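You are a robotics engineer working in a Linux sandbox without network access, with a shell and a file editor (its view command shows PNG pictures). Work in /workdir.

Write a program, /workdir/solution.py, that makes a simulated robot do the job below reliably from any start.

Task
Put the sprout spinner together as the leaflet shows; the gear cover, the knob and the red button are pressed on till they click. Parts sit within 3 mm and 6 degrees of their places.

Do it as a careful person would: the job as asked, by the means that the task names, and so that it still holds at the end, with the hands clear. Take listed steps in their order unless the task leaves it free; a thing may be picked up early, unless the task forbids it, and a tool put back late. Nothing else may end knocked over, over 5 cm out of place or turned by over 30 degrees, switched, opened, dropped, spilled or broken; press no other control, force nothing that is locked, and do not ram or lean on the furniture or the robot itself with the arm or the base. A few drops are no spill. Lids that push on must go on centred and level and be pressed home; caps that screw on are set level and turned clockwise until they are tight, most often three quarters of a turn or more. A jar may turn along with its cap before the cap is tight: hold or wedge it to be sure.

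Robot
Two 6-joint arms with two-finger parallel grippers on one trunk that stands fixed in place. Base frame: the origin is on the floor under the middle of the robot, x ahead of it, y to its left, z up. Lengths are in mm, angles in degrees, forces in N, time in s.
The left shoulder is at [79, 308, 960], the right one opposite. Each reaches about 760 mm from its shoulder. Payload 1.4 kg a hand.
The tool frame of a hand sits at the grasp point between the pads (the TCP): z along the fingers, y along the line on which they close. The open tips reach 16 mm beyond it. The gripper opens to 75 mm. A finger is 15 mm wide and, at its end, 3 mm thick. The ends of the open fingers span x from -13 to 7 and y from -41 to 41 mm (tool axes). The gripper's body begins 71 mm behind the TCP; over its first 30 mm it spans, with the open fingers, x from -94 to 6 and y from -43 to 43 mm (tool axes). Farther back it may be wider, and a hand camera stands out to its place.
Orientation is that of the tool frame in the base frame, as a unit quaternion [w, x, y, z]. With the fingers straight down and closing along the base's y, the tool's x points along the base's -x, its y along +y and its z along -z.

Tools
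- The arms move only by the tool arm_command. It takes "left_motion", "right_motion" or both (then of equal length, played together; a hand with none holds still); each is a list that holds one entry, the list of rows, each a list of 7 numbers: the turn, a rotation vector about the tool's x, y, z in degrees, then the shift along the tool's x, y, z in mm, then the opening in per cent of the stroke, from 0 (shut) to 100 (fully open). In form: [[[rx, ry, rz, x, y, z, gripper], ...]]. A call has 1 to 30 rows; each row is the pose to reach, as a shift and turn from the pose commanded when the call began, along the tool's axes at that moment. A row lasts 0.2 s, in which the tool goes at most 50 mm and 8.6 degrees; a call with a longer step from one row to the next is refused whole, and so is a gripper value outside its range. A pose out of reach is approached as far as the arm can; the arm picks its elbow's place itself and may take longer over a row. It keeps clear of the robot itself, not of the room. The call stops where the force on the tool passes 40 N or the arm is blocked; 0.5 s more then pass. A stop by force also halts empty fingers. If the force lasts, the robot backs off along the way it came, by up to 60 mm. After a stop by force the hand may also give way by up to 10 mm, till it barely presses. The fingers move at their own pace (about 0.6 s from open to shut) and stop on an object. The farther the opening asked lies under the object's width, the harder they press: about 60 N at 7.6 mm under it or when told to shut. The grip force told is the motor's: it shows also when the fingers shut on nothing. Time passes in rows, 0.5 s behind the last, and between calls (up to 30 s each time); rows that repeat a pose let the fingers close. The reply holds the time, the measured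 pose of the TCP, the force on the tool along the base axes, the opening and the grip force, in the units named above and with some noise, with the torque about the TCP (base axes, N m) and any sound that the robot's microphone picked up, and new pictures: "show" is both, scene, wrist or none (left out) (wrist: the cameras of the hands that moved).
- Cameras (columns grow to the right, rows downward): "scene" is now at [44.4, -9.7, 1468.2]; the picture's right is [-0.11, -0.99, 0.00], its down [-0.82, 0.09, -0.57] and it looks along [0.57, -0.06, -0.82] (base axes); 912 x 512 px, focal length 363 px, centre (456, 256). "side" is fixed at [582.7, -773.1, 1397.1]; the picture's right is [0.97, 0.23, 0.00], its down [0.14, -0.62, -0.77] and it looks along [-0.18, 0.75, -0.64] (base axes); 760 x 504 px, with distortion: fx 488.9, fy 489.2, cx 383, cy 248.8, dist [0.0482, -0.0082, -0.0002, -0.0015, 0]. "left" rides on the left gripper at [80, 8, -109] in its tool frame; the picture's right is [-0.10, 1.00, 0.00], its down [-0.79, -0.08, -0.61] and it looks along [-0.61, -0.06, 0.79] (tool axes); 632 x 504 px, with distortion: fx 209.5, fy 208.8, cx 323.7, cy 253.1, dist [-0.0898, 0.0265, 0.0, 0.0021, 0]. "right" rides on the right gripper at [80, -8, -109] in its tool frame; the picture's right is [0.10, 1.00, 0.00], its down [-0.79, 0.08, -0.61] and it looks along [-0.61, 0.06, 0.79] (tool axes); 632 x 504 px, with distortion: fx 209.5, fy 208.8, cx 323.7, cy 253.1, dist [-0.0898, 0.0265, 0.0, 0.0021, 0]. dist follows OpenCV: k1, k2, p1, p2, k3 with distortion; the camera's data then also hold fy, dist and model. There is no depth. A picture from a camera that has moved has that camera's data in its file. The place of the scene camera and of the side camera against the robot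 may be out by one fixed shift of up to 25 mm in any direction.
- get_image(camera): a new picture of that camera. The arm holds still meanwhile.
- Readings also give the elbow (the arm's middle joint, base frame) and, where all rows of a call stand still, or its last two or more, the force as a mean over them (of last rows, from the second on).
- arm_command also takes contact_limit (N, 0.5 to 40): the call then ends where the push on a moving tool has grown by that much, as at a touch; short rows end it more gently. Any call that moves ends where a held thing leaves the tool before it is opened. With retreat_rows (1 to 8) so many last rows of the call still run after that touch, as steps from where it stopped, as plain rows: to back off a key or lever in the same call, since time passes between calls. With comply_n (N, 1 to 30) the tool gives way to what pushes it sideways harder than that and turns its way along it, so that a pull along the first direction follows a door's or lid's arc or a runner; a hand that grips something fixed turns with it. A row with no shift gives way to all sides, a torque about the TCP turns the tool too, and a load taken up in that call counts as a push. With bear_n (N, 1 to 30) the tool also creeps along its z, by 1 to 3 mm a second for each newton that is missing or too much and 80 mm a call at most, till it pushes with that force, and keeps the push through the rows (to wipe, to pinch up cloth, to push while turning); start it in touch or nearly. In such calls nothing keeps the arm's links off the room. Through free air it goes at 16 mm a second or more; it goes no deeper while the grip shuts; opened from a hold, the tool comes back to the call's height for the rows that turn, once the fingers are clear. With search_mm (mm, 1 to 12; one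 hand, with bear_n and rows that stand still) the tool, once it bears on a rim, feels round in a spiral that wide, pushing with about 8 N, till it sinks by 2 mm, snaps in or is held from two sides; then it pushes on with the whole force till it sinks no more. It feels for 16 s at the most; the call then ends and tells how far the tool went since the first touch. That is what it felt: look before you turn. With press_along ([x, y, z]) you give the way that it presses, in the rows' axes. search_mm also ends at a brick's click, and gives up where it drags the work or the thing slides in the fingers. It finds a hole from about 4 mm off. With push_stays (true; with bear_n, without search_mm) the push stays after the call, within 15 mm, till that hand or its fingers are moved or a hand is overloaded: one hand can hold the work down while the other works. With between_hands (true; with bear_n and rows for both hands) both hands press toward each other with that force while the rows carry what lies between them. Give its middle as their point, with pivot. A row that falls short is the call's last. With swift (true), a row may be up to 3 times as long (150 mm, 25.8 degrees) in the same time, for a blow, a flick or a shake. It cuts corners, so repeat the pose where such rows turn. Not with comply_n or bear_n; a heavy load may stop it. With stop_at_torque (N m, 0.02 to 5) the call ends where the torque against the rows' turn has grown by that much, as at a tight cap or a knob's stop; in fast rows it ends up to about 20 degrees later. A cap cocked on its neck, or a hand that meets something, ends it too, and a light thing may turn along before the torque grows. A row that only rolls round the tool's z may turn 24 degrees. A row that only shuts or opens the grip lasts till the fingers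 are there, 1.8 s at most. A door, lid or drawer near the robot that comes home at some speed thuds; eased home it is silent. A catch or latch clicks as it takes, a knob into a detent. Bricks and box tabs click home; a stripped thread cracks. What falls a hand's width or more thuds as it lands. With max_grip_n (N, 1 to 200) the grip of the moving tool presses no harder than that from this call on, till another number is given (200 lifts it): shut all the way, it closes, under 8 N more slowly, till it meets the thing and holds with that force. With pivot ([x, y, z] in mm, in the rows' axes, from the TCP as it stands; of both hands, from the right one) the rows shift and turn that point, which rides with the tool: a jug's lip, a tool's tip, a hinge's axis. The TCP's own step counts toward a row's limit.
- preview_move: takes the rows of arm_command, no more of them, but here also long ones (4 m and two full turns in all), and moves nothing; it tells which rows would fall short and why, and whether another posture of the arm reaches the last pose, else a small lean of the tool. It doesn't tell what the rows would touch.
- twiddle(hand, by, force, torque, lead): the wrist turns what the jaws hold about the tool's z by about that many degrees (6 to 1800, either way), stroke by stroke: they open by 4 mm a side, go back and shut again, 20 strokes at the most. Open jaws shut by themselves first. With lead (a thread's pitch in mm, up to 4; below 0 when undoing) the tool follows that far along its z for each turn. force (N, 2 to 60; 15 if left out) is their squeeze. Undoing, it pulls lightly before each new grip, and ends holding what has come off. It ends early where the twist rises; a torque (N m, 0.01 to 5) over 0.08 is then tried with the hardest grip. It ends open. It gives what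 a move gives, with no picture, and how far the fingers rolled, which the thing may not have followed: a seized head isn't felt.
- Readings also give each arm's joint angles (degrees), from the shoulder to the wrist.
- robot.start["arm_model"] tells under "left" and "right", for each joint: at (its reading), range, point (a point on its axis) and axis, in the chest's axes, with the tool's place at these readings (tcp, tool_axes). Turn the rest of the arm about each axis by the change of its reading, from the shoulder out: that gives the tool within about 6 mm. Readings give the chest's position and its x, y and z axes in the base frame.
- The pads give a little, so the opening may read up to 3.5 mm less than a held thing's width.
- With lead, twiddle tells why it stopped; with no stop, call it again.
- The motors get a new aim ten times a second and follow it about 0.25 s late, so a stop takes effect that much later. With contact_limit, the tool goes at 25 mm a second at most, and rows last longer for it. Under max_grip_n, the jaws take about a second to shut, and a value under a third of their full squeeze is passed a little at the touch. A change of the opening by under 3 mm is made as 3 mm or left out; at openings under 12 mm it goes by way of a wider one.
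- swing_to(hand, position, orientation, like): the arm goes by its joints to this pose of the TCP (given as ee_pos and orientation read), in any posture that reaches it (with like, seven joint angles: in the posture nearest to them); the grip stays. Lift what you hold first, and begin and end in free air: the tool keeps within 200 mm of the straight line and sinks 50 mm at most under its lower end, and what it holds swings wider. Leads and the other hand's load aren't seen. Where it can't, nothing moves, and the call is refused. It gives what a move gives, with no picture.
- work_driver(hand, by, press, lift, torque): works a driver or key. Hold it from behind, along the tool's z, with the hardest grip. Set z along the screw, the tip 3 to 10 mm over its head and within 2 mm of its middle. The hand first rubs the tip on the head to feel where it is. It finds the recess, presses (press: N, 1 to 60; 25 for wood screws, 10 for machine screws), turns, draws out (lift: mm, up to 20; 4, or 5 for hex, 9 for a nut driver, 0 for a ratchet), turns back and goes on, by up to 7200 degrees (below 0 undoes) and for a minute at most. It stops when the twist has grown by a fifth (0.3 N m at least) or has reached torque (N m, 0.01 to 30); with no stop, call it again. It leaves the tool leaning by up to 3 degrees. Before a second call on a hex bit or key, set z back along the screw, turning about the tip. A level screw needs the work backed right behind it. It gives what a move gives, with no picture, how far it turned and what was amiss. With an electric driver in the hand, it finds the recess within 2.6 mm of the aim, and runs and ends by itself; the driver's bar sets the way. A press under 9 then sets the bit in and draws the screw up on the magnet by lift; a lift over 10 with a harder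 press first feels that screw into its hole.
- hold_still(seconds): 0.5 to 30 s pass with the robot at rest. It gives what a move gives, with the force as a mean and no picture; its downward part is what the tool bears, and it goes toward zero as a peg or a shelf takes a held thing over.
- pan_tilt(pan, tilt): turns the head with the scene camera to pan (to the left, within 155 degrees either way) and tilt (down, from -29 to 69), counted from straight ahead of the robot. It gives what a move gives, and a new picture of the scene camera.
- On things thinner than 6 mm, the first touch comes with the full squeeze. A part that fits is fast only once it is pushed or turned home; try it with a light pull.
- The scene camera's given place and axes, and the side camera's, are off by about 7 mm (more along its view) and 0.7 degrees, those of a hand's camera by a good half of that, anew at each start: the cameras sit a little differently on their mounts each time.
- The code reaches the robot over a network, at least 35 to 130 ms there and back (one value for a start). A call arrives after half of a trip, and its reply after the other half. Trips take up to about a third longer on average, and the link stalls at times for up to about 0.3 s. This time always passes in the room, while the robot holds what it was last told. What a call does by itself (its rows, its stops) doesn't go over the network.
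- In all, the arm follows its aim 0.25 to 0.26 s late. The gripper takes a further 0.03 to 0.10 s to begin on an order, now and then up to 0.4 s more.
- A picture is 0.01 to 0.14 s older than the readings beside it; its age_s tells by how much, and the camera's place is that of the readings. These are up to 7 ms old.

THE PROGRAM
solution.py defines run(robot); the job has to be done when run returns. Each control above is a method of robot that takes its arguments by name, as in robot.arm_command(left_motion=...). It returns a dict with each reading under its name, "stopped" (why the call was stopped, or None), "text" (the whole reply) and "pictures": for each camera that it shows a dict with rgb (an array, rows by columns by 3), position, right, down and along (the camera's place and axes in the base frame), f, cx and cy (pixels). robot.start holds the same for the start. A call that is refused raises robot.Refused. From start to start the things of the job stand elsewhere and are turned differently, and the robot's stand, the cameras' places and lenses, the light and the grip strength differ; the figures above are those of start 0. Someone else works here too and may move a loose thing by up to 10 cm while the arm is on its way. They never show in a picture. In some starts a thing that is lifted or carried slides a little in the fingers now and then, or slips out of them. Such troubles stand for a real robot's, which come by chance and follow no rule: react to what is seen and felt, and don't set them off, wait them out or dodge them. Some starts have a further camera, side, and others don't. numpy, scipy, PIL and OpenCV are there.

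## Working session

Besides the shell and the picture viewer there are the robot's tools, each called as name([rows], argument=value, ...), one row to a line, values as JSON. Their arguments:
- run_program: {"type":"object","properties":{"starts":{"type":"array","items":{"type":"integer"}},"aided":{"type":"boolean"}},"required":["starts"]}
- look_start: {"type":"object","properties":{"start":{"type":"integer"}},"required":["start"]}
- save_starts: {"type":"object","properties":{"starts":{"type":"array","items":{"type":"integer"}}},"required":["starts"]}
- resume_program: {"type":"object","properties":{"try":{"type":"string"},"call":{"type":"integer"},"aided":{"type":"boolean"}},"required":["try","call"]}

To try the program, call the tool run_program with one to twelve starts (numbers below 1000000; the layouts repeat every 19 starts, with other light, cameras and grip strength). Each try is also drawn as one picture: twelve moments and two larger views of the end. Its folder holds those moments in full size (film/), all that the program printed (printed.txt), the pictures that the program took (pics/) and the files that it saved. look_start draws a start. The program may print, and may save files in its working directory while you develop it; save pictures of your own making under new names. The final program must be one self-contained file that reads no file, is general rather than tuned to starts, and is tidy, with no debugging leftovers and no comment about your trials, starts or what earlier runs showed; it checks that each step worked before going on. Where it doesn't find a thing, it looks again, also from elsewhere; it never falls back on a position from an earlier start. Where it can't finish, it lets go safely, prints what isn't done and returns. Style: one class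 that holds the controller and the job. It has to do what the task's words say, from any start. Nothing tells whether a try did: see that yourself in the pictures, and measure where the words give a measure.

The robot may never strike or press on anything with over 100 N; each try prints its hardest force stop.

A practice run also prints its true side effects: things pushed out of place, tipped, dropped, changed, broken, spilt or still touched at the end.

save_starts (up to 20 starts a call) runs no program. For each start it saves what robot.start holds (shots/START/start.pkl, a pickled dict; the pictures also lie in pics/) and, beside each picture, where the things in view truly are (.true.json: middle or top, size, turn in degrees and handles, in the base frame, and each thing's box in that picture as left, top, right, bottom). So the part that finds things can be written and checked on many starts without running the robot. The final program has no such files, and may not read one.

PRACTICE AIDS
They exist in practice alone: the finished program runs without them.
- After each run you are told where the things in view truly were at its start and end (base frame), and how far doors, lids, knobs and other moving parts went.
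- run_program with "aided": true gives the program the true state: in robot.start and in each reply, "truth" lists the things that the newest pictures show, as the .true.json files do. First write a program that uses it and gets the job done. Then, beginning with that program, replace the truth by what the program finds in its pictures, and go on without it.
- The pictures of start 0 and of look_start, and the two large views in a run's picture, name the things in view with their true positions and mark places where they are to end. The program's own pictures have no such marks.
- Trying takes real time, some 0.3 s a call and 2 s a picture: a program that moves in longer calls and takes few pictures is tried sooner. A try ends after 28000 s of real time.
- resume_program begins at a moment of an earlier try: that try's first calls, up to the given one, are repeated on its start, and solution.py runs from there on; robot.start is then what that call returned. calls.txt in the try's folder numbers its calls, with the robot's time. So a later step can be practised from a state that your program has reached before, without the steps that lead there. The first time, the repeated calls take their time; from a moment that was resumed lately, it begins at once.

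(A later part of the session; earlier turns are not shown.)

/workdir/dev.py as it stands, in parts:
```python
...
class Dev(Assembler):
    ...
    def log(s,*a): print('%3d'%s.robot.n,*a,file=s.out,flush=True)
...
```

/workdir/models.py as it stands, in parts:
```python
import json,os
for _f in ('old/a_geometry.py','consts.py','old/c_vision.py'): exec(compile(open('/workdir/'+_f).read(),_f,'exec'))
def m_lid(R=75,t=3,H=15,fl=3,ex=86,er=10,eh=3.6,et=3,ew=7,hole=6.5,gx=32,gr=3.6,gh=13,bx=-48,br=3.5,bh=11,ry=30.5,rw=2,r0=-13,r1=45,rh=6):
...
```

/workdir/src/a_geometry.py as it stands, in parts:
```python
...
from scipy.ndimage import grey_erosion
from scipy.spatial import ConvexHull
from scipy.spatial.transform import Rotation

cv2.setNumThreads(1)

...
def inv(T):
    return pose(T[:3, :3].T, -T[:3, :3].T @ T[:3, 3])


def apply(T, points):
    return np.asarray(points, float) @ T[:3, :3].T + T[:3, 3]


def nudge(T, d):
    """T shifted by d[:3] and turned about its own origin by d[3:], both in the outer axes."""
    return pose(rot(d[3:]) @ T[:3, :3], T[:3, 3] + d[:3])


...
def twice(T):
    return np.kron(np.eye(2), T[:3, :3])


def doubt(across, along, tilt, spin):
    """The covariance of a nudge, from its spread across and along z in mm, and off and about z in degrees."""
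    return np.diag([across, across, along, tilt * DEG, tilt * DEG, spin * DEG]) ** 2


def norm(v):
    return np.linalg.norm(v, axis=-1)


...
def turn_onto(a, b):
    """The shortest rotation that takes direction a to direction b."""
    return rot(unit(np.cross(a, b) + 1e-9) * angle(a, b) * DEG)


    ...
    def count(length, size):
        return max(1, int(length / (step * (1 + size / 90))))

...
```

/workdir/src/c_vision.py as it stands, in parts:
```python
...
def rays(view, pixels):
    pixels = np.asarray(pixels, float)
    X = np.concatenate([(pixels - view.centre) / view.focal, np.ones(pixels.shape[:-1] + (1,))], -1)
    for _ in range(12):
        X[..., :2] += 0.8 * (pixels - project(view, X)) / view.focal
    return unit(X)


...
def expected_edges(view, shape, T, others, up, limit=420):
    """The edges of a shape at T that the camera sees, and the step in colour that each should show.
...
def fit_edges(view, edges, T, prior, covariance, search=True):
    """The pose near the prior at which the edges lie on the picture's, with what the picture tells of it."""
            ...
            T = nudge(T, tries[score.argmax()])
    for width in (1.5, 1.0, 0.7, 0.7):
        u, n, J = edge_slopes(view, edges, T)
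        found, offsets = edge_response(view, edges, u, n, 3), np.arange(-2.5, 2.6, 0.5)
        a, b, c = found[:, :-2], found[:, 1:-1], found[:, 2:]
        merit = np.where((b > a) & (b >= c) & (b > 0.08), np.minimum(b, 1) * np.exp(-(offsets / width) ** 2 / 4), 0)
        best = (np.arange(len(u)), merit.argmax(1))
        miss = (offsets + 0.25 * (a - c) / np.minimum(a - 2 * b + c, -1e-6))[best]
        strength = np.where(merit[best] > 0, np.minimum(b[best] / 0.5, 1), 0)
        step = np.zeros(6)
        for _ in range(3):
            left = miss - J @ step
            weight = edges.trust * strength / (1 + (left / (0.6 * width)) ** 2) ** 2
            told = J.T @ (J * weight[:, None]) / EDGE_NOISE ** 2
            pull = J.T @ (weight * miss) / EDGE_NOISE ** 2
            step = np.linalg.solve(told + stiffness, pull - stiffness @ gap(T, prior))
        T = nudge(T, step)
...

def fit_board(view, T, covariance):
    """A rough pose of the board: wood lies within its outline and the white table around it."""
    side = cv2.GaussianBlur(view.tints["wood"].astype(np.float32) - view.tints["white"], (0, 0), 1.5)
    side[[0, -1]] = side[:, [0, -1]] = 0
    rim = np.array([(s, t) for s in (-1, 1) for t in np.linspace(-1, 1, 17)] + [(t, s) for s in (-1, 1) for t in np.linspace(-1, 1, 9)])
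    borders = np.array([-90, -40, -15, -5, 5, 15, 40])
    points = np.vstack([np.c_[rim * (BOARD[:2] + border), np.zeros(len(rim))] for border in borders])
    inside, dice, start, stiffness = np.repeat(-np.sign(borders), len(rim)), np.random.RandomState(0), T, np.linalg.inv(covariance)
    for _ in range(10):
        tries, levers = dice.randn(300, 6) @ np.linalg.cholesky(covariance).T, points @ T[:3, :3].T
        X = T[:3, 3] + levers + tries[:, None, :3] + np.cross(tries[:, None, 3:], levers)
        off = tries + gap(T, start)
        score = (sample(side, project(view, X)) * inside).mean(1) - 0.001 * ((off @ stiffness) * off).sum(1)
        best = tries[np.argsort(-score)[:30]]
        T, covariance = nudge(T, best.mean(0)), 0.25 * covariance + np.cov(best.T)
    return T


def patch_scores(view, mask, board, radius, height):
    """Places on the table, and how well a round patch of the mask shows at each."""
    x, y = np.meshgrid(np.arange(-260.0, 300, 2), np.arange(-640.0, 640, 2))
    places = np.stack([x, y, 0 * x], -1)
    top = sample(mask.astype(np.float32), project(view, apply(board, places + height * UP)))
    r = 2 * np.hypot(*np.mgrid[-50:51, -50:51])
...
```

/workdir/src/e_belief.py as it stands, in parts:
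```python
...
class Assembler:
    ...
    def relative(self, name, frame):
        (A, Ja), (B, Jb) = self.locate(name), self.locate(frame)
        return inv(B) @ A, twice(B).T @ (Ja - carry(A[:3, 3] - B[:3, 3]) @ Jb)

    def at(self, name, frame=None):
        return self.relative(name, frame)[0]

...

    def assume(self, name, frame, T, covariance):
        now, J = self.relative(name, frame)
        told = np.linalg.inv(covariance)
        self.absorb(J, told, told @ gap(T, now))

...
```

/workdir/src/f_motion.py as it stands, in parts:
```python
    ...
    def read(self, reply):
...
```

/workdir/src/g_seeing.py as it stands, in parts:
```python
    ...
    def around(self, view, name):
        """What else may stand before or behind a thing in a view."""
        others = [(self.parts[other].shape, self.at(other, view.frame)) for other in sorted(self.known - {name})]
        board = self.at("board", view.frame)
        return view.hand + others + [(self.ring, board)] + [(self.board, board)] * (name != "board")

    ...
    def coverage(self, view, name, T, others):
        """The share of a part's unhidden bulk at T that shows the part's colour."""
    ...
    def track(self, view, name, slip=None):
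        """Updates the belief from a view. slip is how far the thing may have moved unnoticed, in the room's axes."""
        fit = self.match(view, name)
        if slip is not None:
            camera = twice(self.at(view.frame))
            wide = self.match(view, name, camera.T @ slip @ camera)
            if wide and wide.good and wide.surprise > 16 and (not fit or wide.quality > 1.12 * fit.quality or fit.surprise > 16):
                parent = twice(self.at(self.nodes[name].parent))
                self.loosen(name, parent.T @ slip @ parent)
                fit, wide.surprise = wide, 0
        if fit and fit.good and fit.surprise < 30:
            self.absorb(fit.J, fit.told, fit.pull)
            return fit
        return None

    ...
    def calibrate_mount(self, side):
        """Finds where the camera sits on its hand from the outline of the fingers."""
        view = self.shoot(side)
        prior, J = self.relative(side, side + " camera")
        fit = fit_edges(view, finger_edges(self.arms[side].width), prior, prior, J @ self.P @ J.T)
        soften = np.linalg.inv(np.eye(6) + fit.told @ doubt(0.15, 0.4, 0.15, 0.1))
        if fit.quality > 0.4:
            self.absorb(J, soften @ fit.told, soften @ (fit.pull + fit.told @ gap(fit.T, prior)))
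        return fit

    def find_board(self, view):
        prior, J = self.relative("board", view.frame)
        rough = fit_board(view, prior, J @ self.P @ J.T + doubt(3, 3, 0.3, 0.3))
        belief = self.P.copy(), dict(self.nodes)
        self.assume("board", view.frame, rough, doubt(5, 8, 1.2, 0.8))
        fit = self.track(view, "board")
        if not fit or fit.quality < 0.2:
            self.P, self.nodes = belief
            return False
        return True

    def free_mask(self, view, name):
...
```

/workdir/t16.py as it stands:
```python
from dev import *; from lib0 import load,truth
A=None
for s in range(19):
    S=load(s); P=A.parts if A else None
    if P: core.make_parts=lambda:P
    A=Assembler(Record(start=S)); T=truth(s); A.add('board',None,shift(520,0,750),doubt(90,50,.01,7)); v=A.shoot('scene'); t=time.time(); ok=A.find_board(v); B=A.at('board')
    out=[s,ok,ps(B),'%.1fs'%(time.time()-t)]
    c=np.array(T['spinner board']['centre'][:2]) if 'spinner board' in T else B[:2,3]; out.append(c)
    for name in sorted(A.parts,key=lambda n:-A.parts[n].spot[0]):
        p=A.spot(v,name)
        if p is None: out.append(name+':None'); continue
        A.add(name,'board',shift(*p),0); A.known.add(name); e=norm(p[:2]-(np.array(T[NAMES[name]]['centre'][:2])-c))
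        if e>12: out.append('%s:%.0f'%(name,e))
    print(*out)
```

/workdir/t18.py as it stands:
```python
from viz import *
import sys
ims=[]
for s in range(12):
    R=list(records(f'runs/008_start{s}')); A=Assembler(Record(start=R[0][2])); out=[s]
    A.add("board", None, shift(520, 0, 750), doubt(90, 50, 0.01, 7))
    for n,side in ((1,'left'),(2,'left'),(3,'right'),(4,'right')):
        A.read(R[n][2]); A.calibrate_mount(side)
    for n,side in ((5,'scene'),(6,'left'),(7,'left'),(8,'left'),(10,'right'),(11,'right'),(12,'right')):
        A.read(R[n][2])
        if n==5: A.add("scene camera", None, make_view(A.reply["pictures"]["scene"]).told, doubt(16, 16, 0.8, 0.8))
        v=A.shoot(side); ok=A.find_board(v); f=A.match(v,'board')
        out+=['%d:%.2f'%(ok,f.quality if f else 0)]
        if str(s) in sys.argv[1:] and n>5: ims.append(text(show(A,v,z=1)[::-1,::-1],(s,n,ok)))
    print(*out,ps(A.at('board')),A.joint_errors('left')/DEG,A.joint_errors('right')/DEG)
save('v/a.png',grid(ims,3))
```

View /workdir/v/a.png

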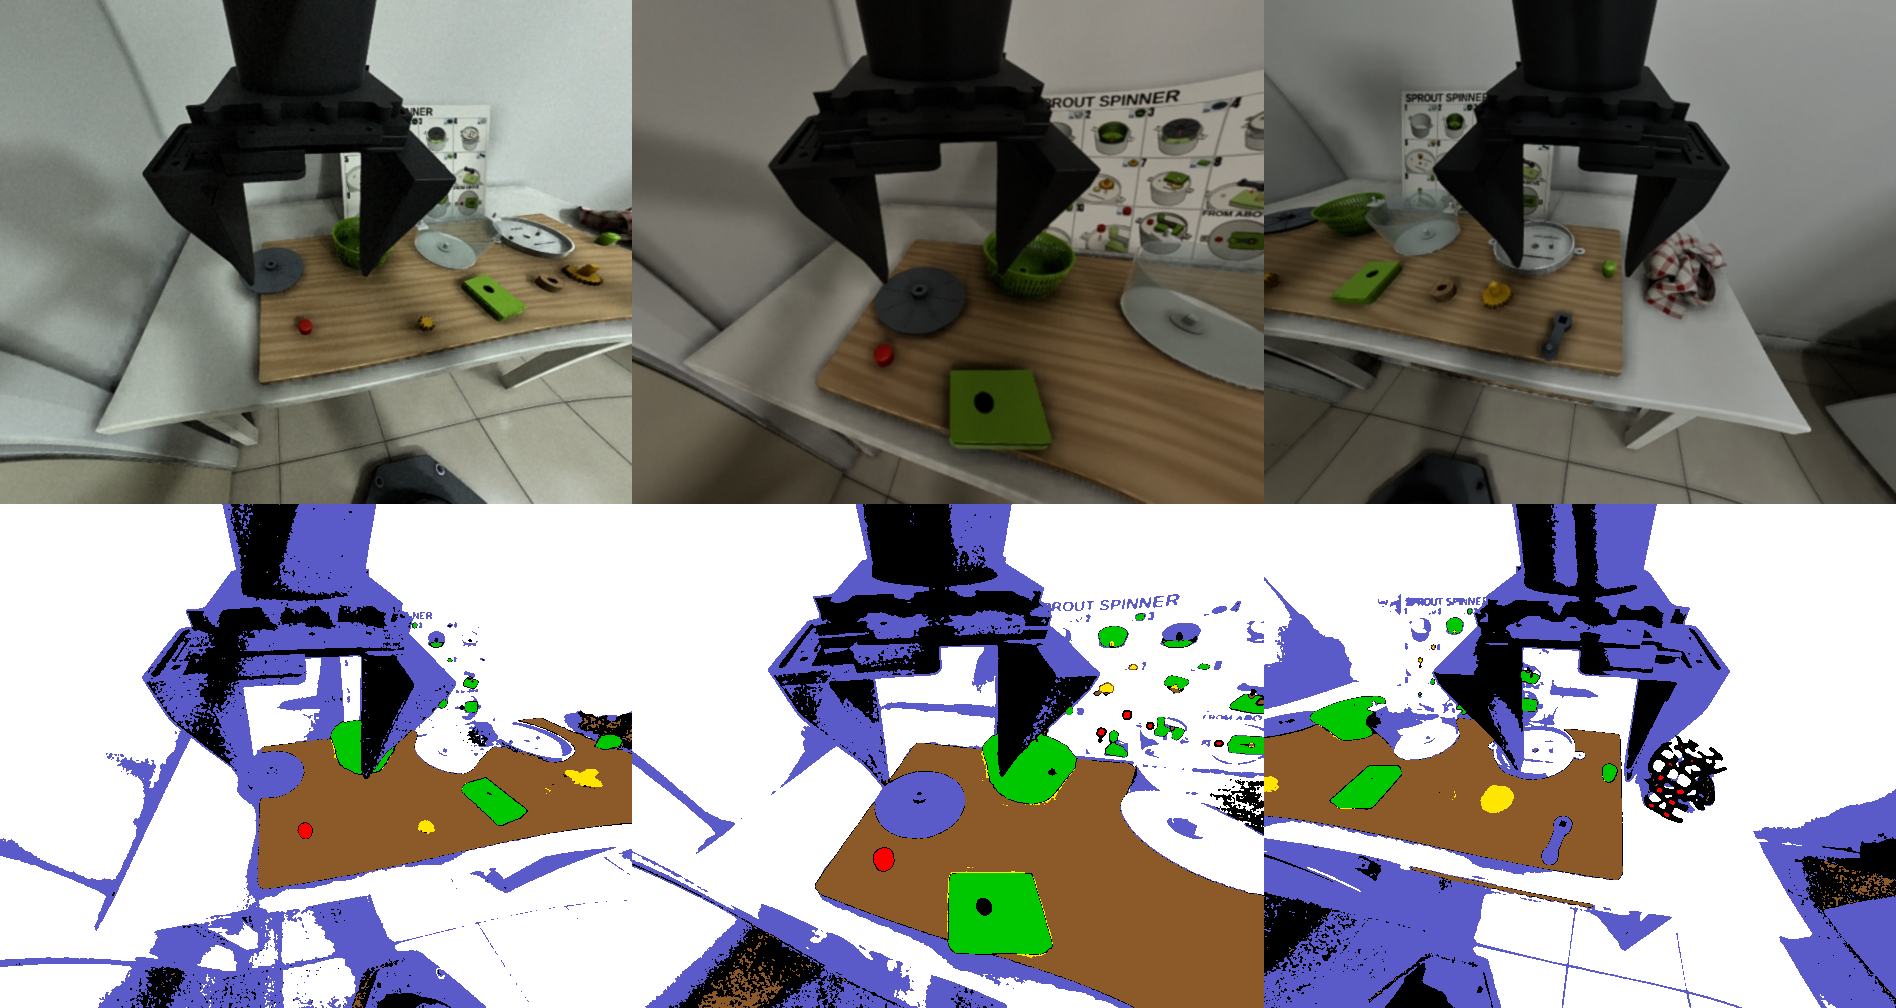

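View /workdir/v/b.png

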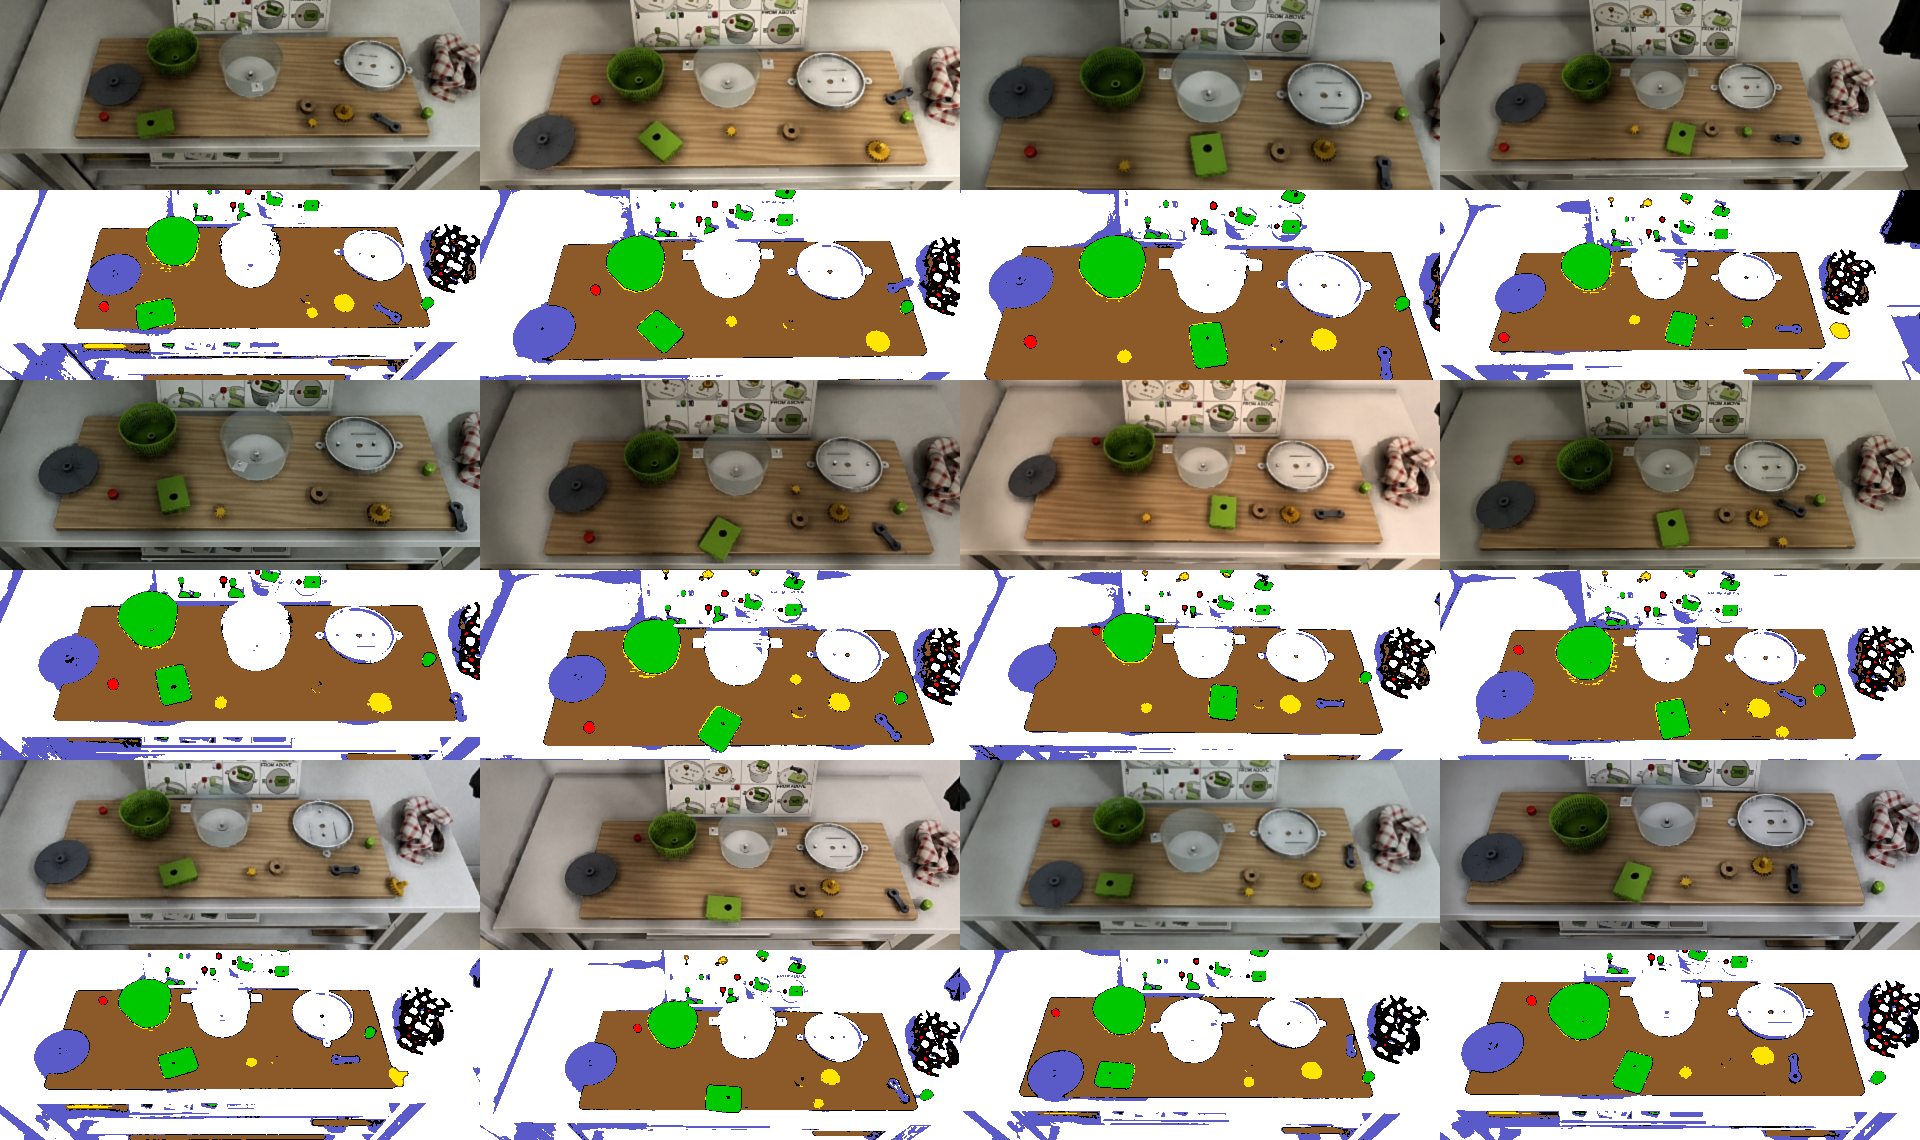

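```bash
cd /workdir && cat > ed.py <<'E'
import re,textwrap
def sub(f,a,b,n=1):
    s=open('src/'+f).read(); assert s.count(a)>=1,(f,a); assert n!=1 or s.count(a)==1,(f,'many',a); open('src/'+f,'w').write(s.replace(a,b))
def put(f,new,after=None):
    "replace def by name (or add after def `after`)"
    s=open('src/'+f).read(); new=new.strip('\n')+'\n'; m=re.match(r'( *)def (\w+)\(',new); ind,name=m.groups()
    def span(name):
        m=re.search(r'^%sdef %s\(.*\n(?:(?:%s .*)?\n)*'%(ind,name,ind),s,re.M); assert m,(f,name)
        return m.start(),m.start()+len(m.group().rstrip('\n'))+1
    if after: a,b=span(after); s=s[:b]+('\n' if ind else '\n\n')+new+s[b:]
    else: a,b=span(name); s=s[:a]+new+s[b:]
    open('src/'+f,'w').write(s)
def drop(f,name,ind='    '):
    s=open('src/'+f).read(); m=re.search(r'^%sdef %s\(.*\n(?:(?:%s .*)?\n)*'%(ind,name,ind),s,re.M); assert m,(f,name)
    open('src/'+f,'w').write(s[:m.start()]+s[m.end():])
E
python - <<'E'
from ed import *
put('c_vision.py','''
def fit_board(view, T, covariance):
    """A rough pose of the board: all wood lies within its outline, and little of the white table."""
    dice, wood = np.random.RandomState(0), view.tints["wood"]
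    blurred = cv2.GaussianBlur(wood.astype(np.float32), (0, 0), 7)
    chance = (0.03 + 4 * blurred * (1 - blurred)).ravel()
    row, column = np.divmod(dice.choice(wood.size, 1600, p=chance / chance.sum()), wood.shape[1])
    sights, worth = rays(view, np.c_[column, row]), wood[row, column] - 0.4 * view.tints["white"][row, column]
    start, stiffness = T, np.linalg.inv(covariance)
    for blur in np.geomspace(12, 1.5, 16):
        tries = dice.randn(200, 6) @ np.linalg.cholesky(covariance).T
        R = Rotation.from_rotvec(tries[:, 3:]).as_matrix() @ T[:3, :3]
        eye, ray = -(T[:3, 3] + tries[:, None, :3]) @ R, sights @ R
        out = np.inf
        for level in (0, -BOARD[2]):
            far = (eye[..., 2:] - level) / np.maximum(-ray[..., 2:], 0.02)
            out = np.minimum(out, ((abs(eye + far * ray)[..., :2] - BOARD[:2]) / far).max(-1) * view.focal[0])
        off = tries + gap(T, start)
        score = (worth / (1 + np.exp(np.clip(out / blur, -9, 9)))).sum(1) - ((off @ stiffness) * off).sum(1)
        best = tries[np.argsort(-score)[:20]]
        T, covariance = nudge(T, best.mean(0)), 0.35 * covariance + np.cov(best.T)
    return T
''')
put('e_belief.py','''
    def absorb(self, name, frame, T, told, pull=0.0):
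        """Takes in that one frame lies at T in another, given the information matrix and what still pulls at T."""
        start, step = dict(self.nodes), np.zeros(len(self.P))
        for _ in range(3):
            now, J = self.relative(name, frame)
            gain = self.P @ J.T @ np.linalg.inv(np.eye(6) + told @ J @ self.P @ J.T)
            step = gain @ (told @ (gap(T, now) + J @ step) + pull)
            for key, node in start.items():
                value = node.value + step[node.slot] if node.value.ndim == 1 else nudge(node.value, step[node.slot])
                self.nodes[key] = Record(slot=node.slot, parent=node.parent, value=value)
        P = self.P - gain @ told @ J @ self.P
        self.P = (P + P.T) / 2
''')
put('e_belief.py','''
    def assume(self, name, frame, T, covariance):
        self.absorb(name, frame, T, np.linalg.inv(covariance))
''')
put('g_seeing.py','''
    def match(self, view, name, extra=0.0, guess=None):
        """Fits a thing's edges to a view from where it is believed or guessed to be; None where too little of it shows."""
        shape = self.board if name == "board" else self.parts[name].shape
        prior, J = self.relative(name, view.frame)
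        others, up = self.around(view, name), self.at(view.frame)[2, :3]
        distance, radius = norm(apply(prior, (shape.low + shape.high) / 2)), norm(shape.high - shape.low) / 3
        pixel, sight = distance / view.focal[0], twice(turn_onto(UP, prior[:3, 3]))
        tilt = 0.1 + 0.3 * pixel / radius / DEG
        floor = sight @ doubt(0.08 + 0.15 * pixel, 0.2 + 0.3 * pixel * distance / radius, tilt, tilt) @ sight.T
        spread = J @ self.P @ J.T + floor
        T, near = (prior, spread + extra) if guess is None else (guess, extra)
        middle = T
        for search in (True, False):
            edges = expected_edges(view, shape, T, others, up)
            if edges.trust.sum() < 12 or edges.shown < 0.2:
                return None
            fit = fit_edges(view, edges, T, middle, near, search)
            T = fit.T
        soften = np.linalg.inv(np.eye(6) + fit.told @ floor)
        fit.told, fit.pull = soften @ fit.told, soften @ fit.pull
        fit.surprise = gap(T, prior) @ np.linalg.solve(spread, gap(T, prior))
        fit.cover = self.coverage(view, name, T, others)
        fit.good = fit.quality > 0.11 and fit.cover > 0.6
        return fit
''')
sub('g_seeing.py',"self.absorb(fit.J, fit.told, fit.pull)","self.absorb(name, view.frame, fit.T, fit.told, fit.pull)")
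sub('g_seeing.py',"self.absorb(J, soften @ fit.told, soften @ (fit.pull + fit.told @ gap(fit.T, prior)))",'self.absorb(side, side + " camera", fit.T, soften @ fit.told, soften @ fit.pull)')
put('g_seeing.py','''
    def find_board(self, view):
        prior, J = self.relative("board", view.frame)
        spread = J @ self.P @ J.T + doubt(2, 2, 0.2, 0.2)
        near = np.linalg.inv(np.linalg.inv(spread) + np.linalg.inv(doubt(6, 10, 1.2, 0.8)))
        fit = self.match(view, "board", near, fit_board(view, prior, spread))
        if fit and fit.quality > 0.25:
            self.absorb("board", view.frame, fit.T, fit.told, fit.pull)
            return True
        return False
''')
sub('c_vision.py',"np.minimum(b[best] / 0.5, 1), 0)","np.clip(b[best] / 0.4 - 0.2, 0, 1), 0)")
E
python t18.py 0
```

```text
0 1:0.73 1:0.61 1:0.64 1:0.69 1:0.56 1:0.54 1:0.58 (572.0 -30.7 758.4 y0.1 t0.0) [ 0.61  0.57  0.23  0.87  1.24 -3.36] [-0.63  0.23  0.06  1.67 -1.4  -0.09]
1 1:0.66 1:0.52 1:0.49 1:0.43 1:0.75 1:0.67 1:0.57 (514.3 -27.5 754.1 y0.0 t0.0) [-0.71  0.51  0.51  0.21 -0.93 -2.03] [ 0.61  0.38  0.17  2.85  2.54 -1.52]
2 1:0.65 1:0.62 1:0.56 1:0.65 1:0.65 1:0.68 1:0.69 (479.9 -29.4 757.3 y0.0 t0.0) [ 0.15  0.3   0.03 -0.64 -0.59 -1.21] [-0.42  0.47 -0.18 -0.61 -0.99  1.08]
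3 1:0.72 1:0.34 0:0.24 1:0.38 1:0.57 1:0.55 1:0.67 (515.9 29.0 769.8 y0.3 t0.0) [-1.11  0.53  0.82 -0.72 -2.56 -0.88] [ 0.51 -0.1   0.04  4.46  0.82 -2.41]
4 1:0.61 1:0.62 1:0.55 1:0.65 1:0.56 1:0.60 1:0.70 (560.6 -36.6 760.2 y-0.3 t0.0) [ 0.68  0.45  0.25  3.42  2.84 -3.35] [-0.37  0.24  0.17  2.92  0.56 -1.51]
5 1:0.63 1:0.37 1:0.44 1:0.32 1:0.60 1:0.63 1:0.64 (504.3 -40.0 761.5 y0.5 t0.0) [-0.94  0.9   0.8   2.01 -2.45 -3.25] [ 0.24  0.19  0.53  4.55  0.67 -2.1 ]
6 1:0.68 1:0.45 1:0.46 1:0.43 1:0.67 1:0.65 1:0.73 (525.0 -23.3 753.6 y0.1 t0.0) [-0.86  0.41  0.17 -1.24 -3.05 -1.75] [ 0.2   0.49  0.17 -0.59  0.84  1.46]
7 1:0.68 1:0.37 1:0.44 1:0.43 1:0.68 1:0.67 1:0.71 (513.7 30.6 757.2 y0.8 t0.0) [-1.48  0.7   0.82  0.75 -6.14  3.15] [ 1.04  0.47  0.16  1.89  0.74 -4.19]
8 1:0.64 1:0.60 1:0.58 1:0.69 1:0.65 1:0.61 1:0.68 (576.2 19.0 758.5 y-0.1 t0.0) [ 0.1  -0.08 -0.07 -0.77  0.07  1.  ] [-0.01  0.41  0.22  0.39  1.49 -0.01]
9 1:0.73 1:0.49 1:0.51 1:0.56 1:0.63 1:0.59 1:0.61 (528.5 -83.4 758.0 y-0.2 t0.0) [-0.19 -0.01 -0.32 -3.38 -0.56  1.33] [-0.24  0.11 -0.12  1.42  0.45 -0.91]
10 1:0.78 1:0.37 1:0.50 1:0.35 1:0.66 1:0.50 1:0.56 (568.8 25.4 761.1 y0.5 t0.0) [-1.02  0.82  0.76  1.82 -3.08 -3.  ] [ 0.27  0.01 -0.02  0.54  0.17 -1.49]
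11 1:0.67 1:0.65 1:0.55 1:0.69 1:0.65 1:0.63 1:0.65 (562.7 17.4 761.2 y-0.1 t0.0) [0.74 0.35 0.7  3.07 3.31 1.86] [-0.69 -0.02  0.03  3.18 -0.82  1.94]
```

View /workdir/v/a.png

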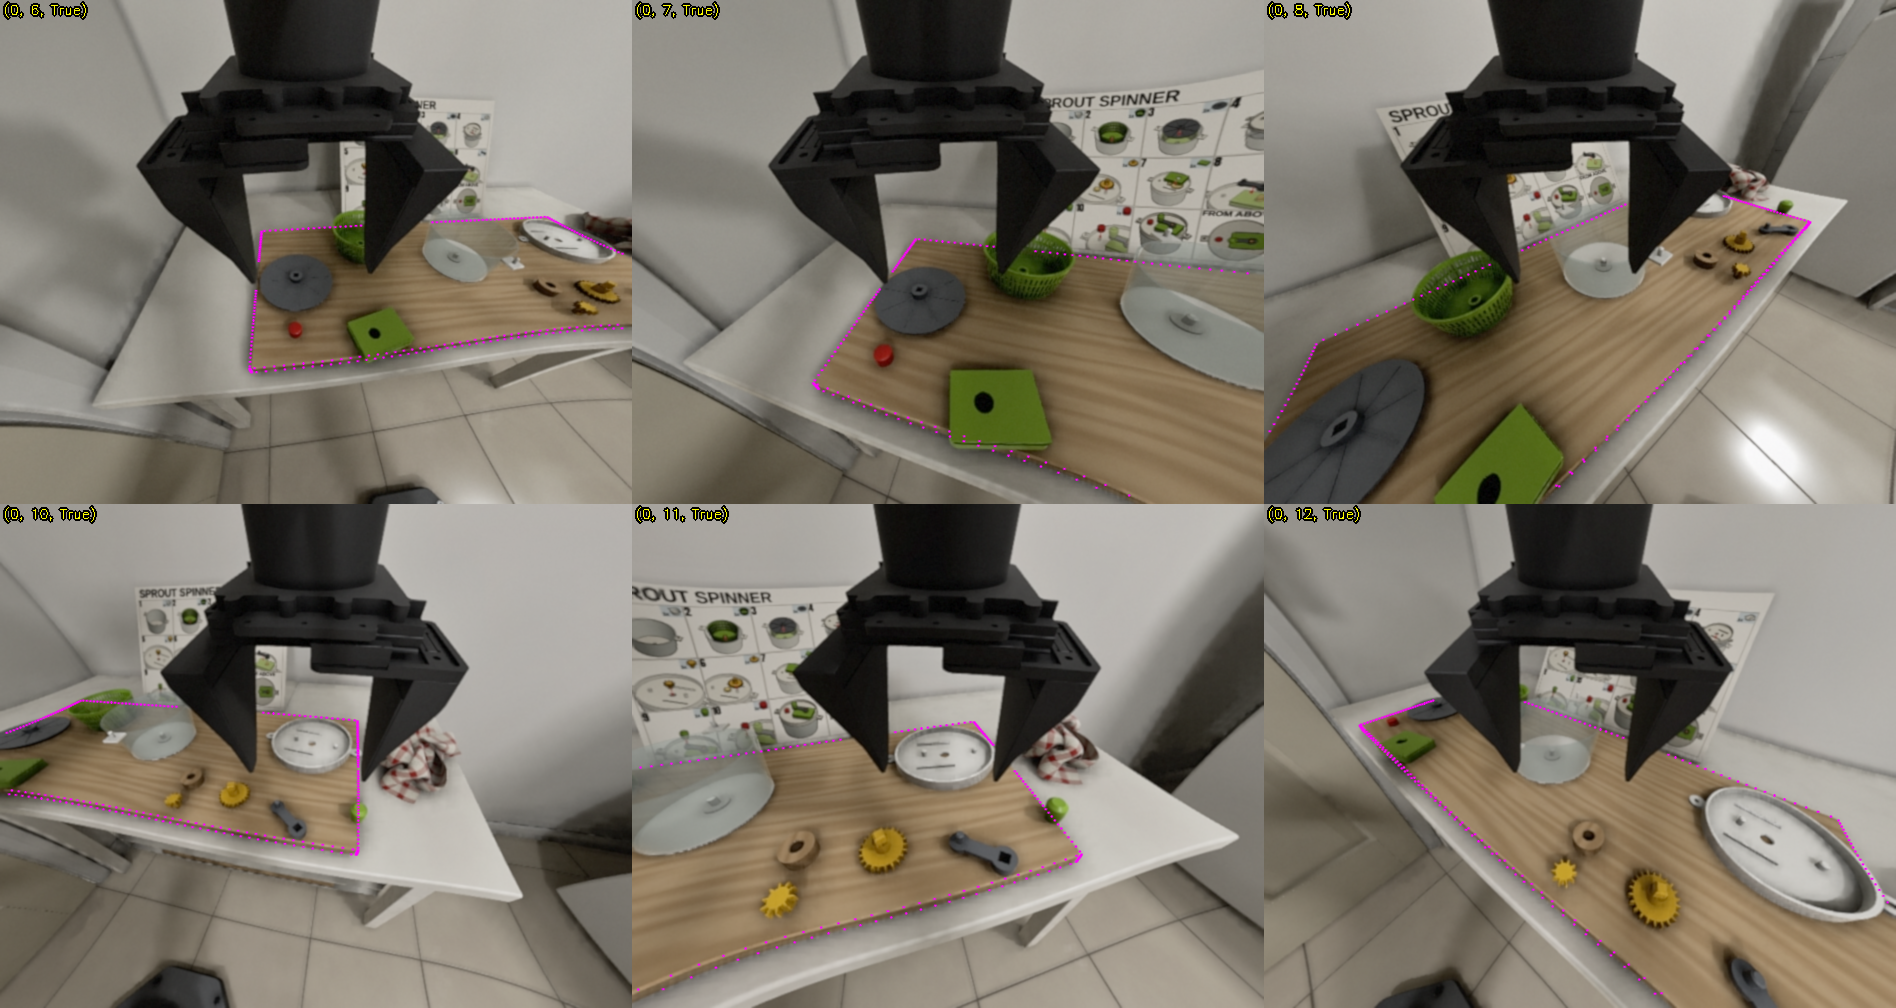

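```bash
cd /workdir && sed -i 's/and n>5: ims/and 5<n<9: ims/; s/for s in range(12):/for s in (map(int,sys.argv[1:]) if sys.argv[1:] else range(12)):/; s/^save/if ims: save/' t18.py && python t18.py 3 7
```

```text
3 1:0.72 1:0.34 0:0.24 1:0.38 1:0.57 1:0.55 1:0.67 (515.9 29.0 769.8 y0.3 t0.0) [-1.11  0.53  0.82 -0.72 -2.56 -0.88] [ 0.51 -0.1   0.04  4.46  0.82 -2.41]
7 1:0.68 1:0.37 1:0.44 1:0.43 1:0.68 1:0.67 1:0.71 (513.7 30.6 757.2 y0.8 t0.0) [-1.48  0.7   0.82  0.75 -6.14  3.15] [ 1.04  0.47  0.16  1.89  0.74 -4.19]
```

View /workdir/v/a.png

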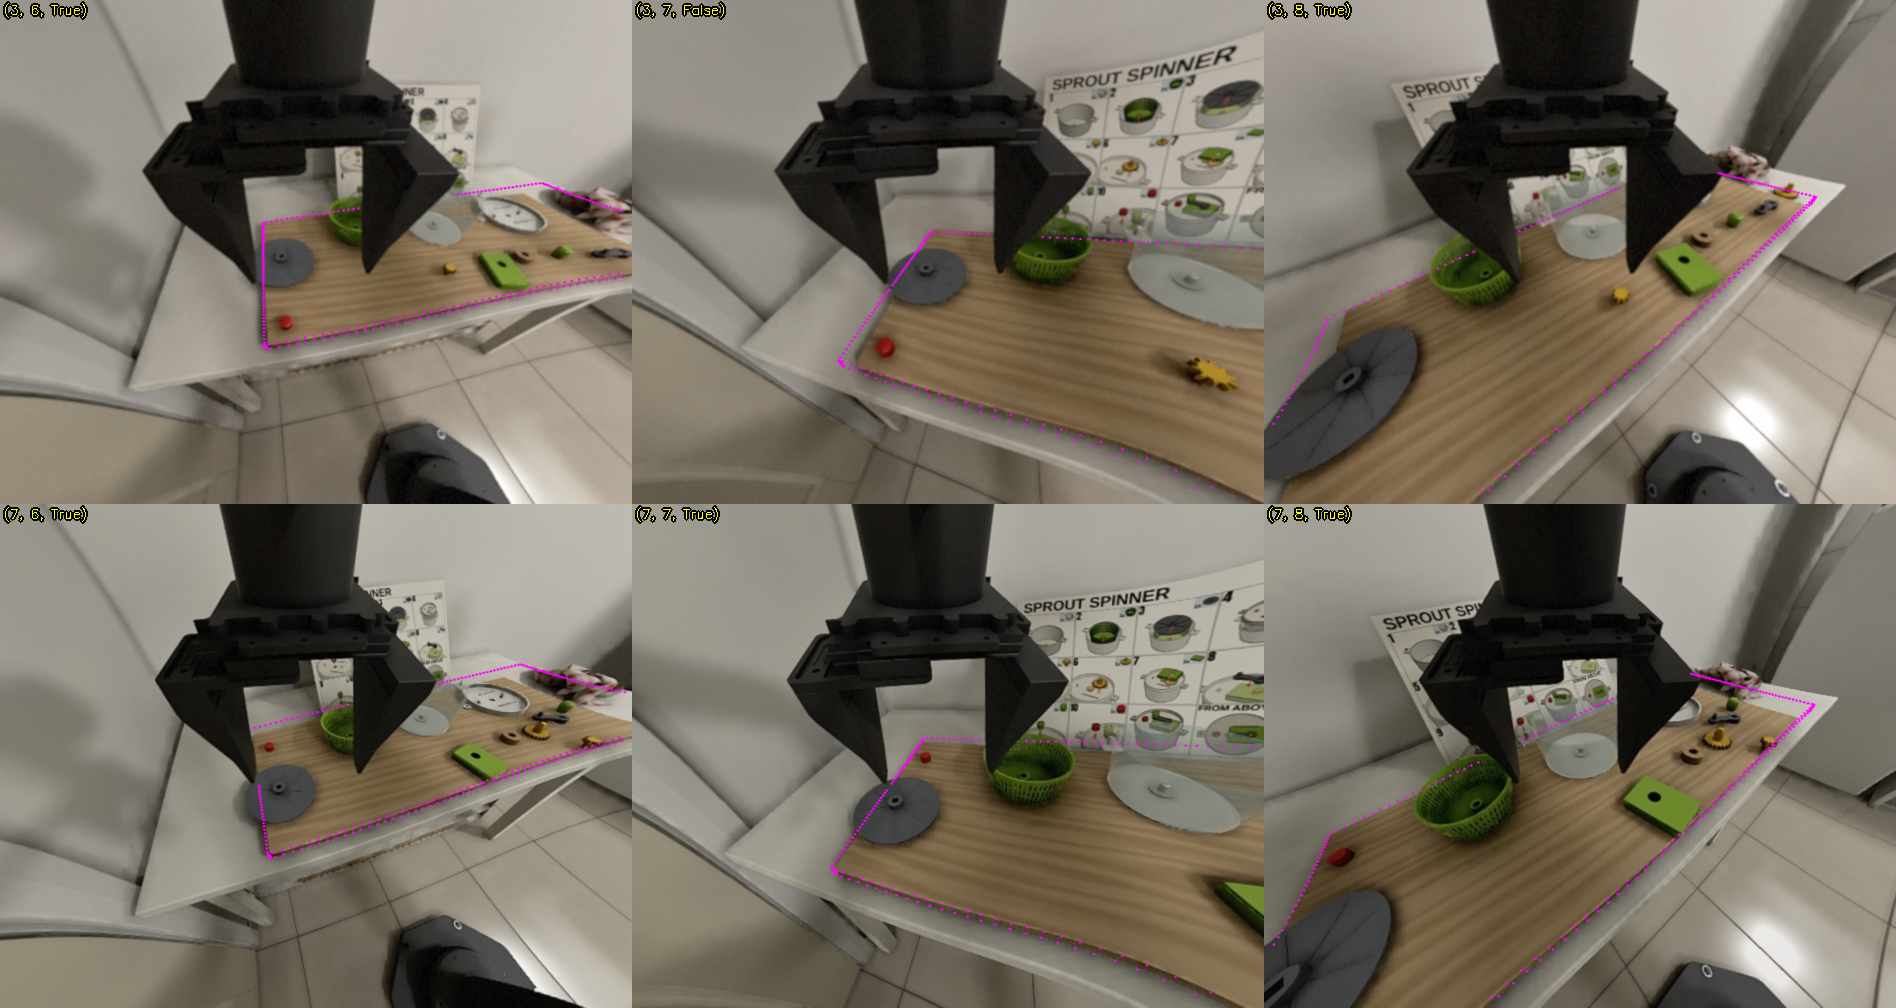

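```bash
cd /workdir && python - <<'E'
from ed import *
put('c_vision.py','''
def fit_board(view, T, covariance):
    """A rough pose of the board: all wood lies within its outline, and little of the white table."""
    wood, spread = view.tints["wood"], np.linalg.cholesky(covariance)
    blurred = cv2.GaussianBlur(wood.astype(np.float32), (0, 0), 7)
    chance = (0.03 + 4 * blurred * (1 - blurred)).ravel().astype(float)
    row, column = np.divmod(np.random.RandomState(0).choice(wood.size, 2500, p=chance / chance.sum()), wood.shape[1])
    sights, worth = rays(view, np.c_[column, row]), wood[row, column] - 0.5 * view.tints["white"][row, column]

    def misfit(x, blur):
        at, out = nudge(T, spread @ x), np.inf
        eye, ray = inv(at)[:3, 3], sights @ at[:3, :3]
        for level in (0, -BOARD[2]):
            far = (eye[2] - level) / np.maximum(-ray[:, 2:], 0.02)
            slope = np.hypot(1, ray[:, :2] / np.maximum(-ray[:, 2:], 0.02))
            out = np.minimum(out, ((abs(eye + far * ray)[:, :2] - BOARD[:2]) / (far * slope)).max(1) * view.focal[0])
        return x @ x - abs(worth) @ np.log(0.2 + expit(-np.sign(worth) * out / blur))

    x = np.zeros(6)
    for blur in (24, 12, 6, 3, 1.5):
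        x = minimize(misfit, x, args=(blur,), options={"maxiter": 25, "eps": 1e-4}).x
    return nudge(T, spread @ x)
''')
sub('a_geometry.py',"from scipy.spatial import ConvexHull\n","from scipy.optimize import minimize\nfrom scipy.spatial import ConvexHull\n")
sub('a_geometry.py',"import Rotation\n","import Rotation\nfrom scipy.special import expit\n")
E
time python t18.py; python t16.py | cut -c1-60
```

```text
0 1:0.73 1:0.63 1:0.65 1:0.69 1:0.57 1:0.54 1:0.59 (571.5 -31.2 757.5 y0.0 t0.0) [ 0.59  0.7   0.18  0.9   1.27 -3.36] [-0.58  0.26 -0.12  2.01 -1.33  0.05]
1 0:0.64 0:0.47 0:0.10 1:0.26 0:0.22 1:0.28 0:0.28 (528.4 -112.7 823.3 y3.7 t0.0) [ 0.14  0.45  0.12 -6.91 -1.39  3.09] [ 0.18 -1.15 -0.78 -4.66  2.39 -5.53]
2 1:0.65 1:0.61 1:0.56 1:0.65 1:0.65 1:0.69 1:0.68 (480.1 -28.9 759.3 y0.0 t0.0) [ 0.18  0.17 -0.07 -0.44 -0.57 -1.18] [-0.43  0.28 -0.16 -0.58 -1.05  0.98]
3 0:0.72 1:0.36 1:0.43 1:0.42 1:0.64 1:0.60 1:0.69 (510.2 22.8 756.8 y-0.3 t0.0) [-0.76 -0.18  0.7   1.69 -2.2  -0.08] [-0.09  0.48  0.84  3.46  0.9  -2.36]
4 1:0.61 1:0.61 1:0.54 1:0.66 1:0.62 1:0.58 1:0.71 (561.2 -36.2 759.3 y-0.2 t0.0) [ 0.71  0.42  0.36  3.47  2.82 -3.4 ] [-0.47  0.67 -0.03  3.07  0.31 -1.67]
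5 0:0.63 1:0.40 1:0.49 1:0.38 1:0.61 1:0.64 1:0.64 (503.3 -40.8 753.7 y0.0 t0.0) [-0.48  1.18  0.24  2.74 -1.93 -2.38] [ 0.06  0.58  0.9   3.94  0.82 -1.81]
6 0:0.68 0:0.58 1:0.33 1:0.58 1:0.62 1:0.63 1:0.72 (533.9 -38.2 760.5 y-0.5 t0.0) [ 0.19  0.07  0.1  -3.16 -1.11  0.56] [-0.53  0.2  -0.41  0.19  0.83  1.37]
7 0:0.68 1:0.37 1:0.28 1:0.33 1:0.66 1:0.63 1:0.70 (518.3 32.5 763.8 y0.5 t0.0) [-1.67  0.12  0.68 -0.36 -6.54  3.33] [ 0.91  0.02  0.08  2.29  0.65 -4.12]
8 1:0.64 1:0.61 1:0.59 1:0.69 1:0.65 1:0.61 1:0.68 (576.3 19.1 757.8 y-0.1 t0.0) [ 0.12 -0.02 -0.1  -0.75  0.08  1.02] [-0.01  0.43  0.27  0.3   1.5  -0.01]
9 1:0.73 1:0.50 1:0.52 1:0.57 1:0.63 1:0.59 1:0.61 (528.2 -82.3 758.7 y-0.1 t0.0) [-0.12 -0.12 -0.28 -3.26 -0.52  1.32] [-0.4  -0.04  0.2   1.14  0.29 -1.27]
10 1:0.78 1:0.38 1:0.53 1:0.49 1:0.67 1:0.53 1:0.56 (565.4 25.6 752.0 y0.4 t0.0) [-0.67  0.86  0.92  2.74 -2.54 -2.48] [ 0.39  0.61  0.45 -0.5   0.37 -1.29]
11 1:0.67 1:0.65 1:0.56 1:0.69 1:0.65 1:0.66 1:0.65 (563.1 17.5 759.1 y-0.0 t0.0) [0.79 0.47 0.7  2.99 3.33 1.9 ] [-0.76  0.11  0.24  2.8  -0.82  1.83]
0 True (589.6 -34.7 756.5 y0.3 t0.0) 1.1s [574. -30.] lid:30
1 True (522.5 -18.4 757.3 y0.3 t0.0) 1.0s [522.46 -18.45] bo
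2 True (494.1 -28.4 759.6 y-0.4 t0.0) 1.2s [474. -30.] lid:1
3 True (520.3 36.3 768.0 y0.7 t0.0) 1.2s [524.  20.] lid:235
4 True (565.5 -31.0 763.9 y-0.1 t0.0) 1.0s [574. -30.] lid:2
5 False (520.0 0.0 750.0 y0.0 t0.0) 1.3s [521. -46.] lid:54 
6 True (520.7 -18.2 762.4 y-0.4 t0.0) 1.4s [520.73 -18.19] b
7 True (519.5 23.0 761.9 y0.3 t0.0) 1.1s [519.48  22.96] bas
8 True (573.5 27.7 771.6 y0.1 t0.0) 1.0s [574.  20.] lid:262
9 True (520.9 -80.2 765.2 y0.2 t0.0) 1.0s [524. -80.] basket
10 True (571.8 2.9 762.5 y-0.4 t0.0) 1.1s [571.83   2.89] li
11 True (578.5 19.7 762.4 y-0.1 t0.0) 1.2s [574.  20.] lid:1
12 False (520.0 0.0 750.0 y0.0 t0.0) 1.0s [524. -80.] lid:15
13 True (567.7 23.7 770.4 y-0.1 t0.0) 0.9s [567.69  23.75] b
14 True (474.0 65.7 752.0 y-0.1 t0.0) 1.1s [471.  64.] baske
15 True (463.3 26.1 760.0 y-0.1 t0.0) 1.1s [474.  20.] lid:2
16 False (520.0 0.0 750.0 y0.0 t0.0) 1.0s [474. -30.] lid:13
17 True (564.4 26.2 762.4 y-0.8 t0.0) 0.9s [564.4   26.17] b
18 False (520.0 0.0 750.0 y0.0 t0.0) 1.0s [476.  49.] lid:28
real	1m34.671s
user	1m34.460s
sys	0m0.176s
```

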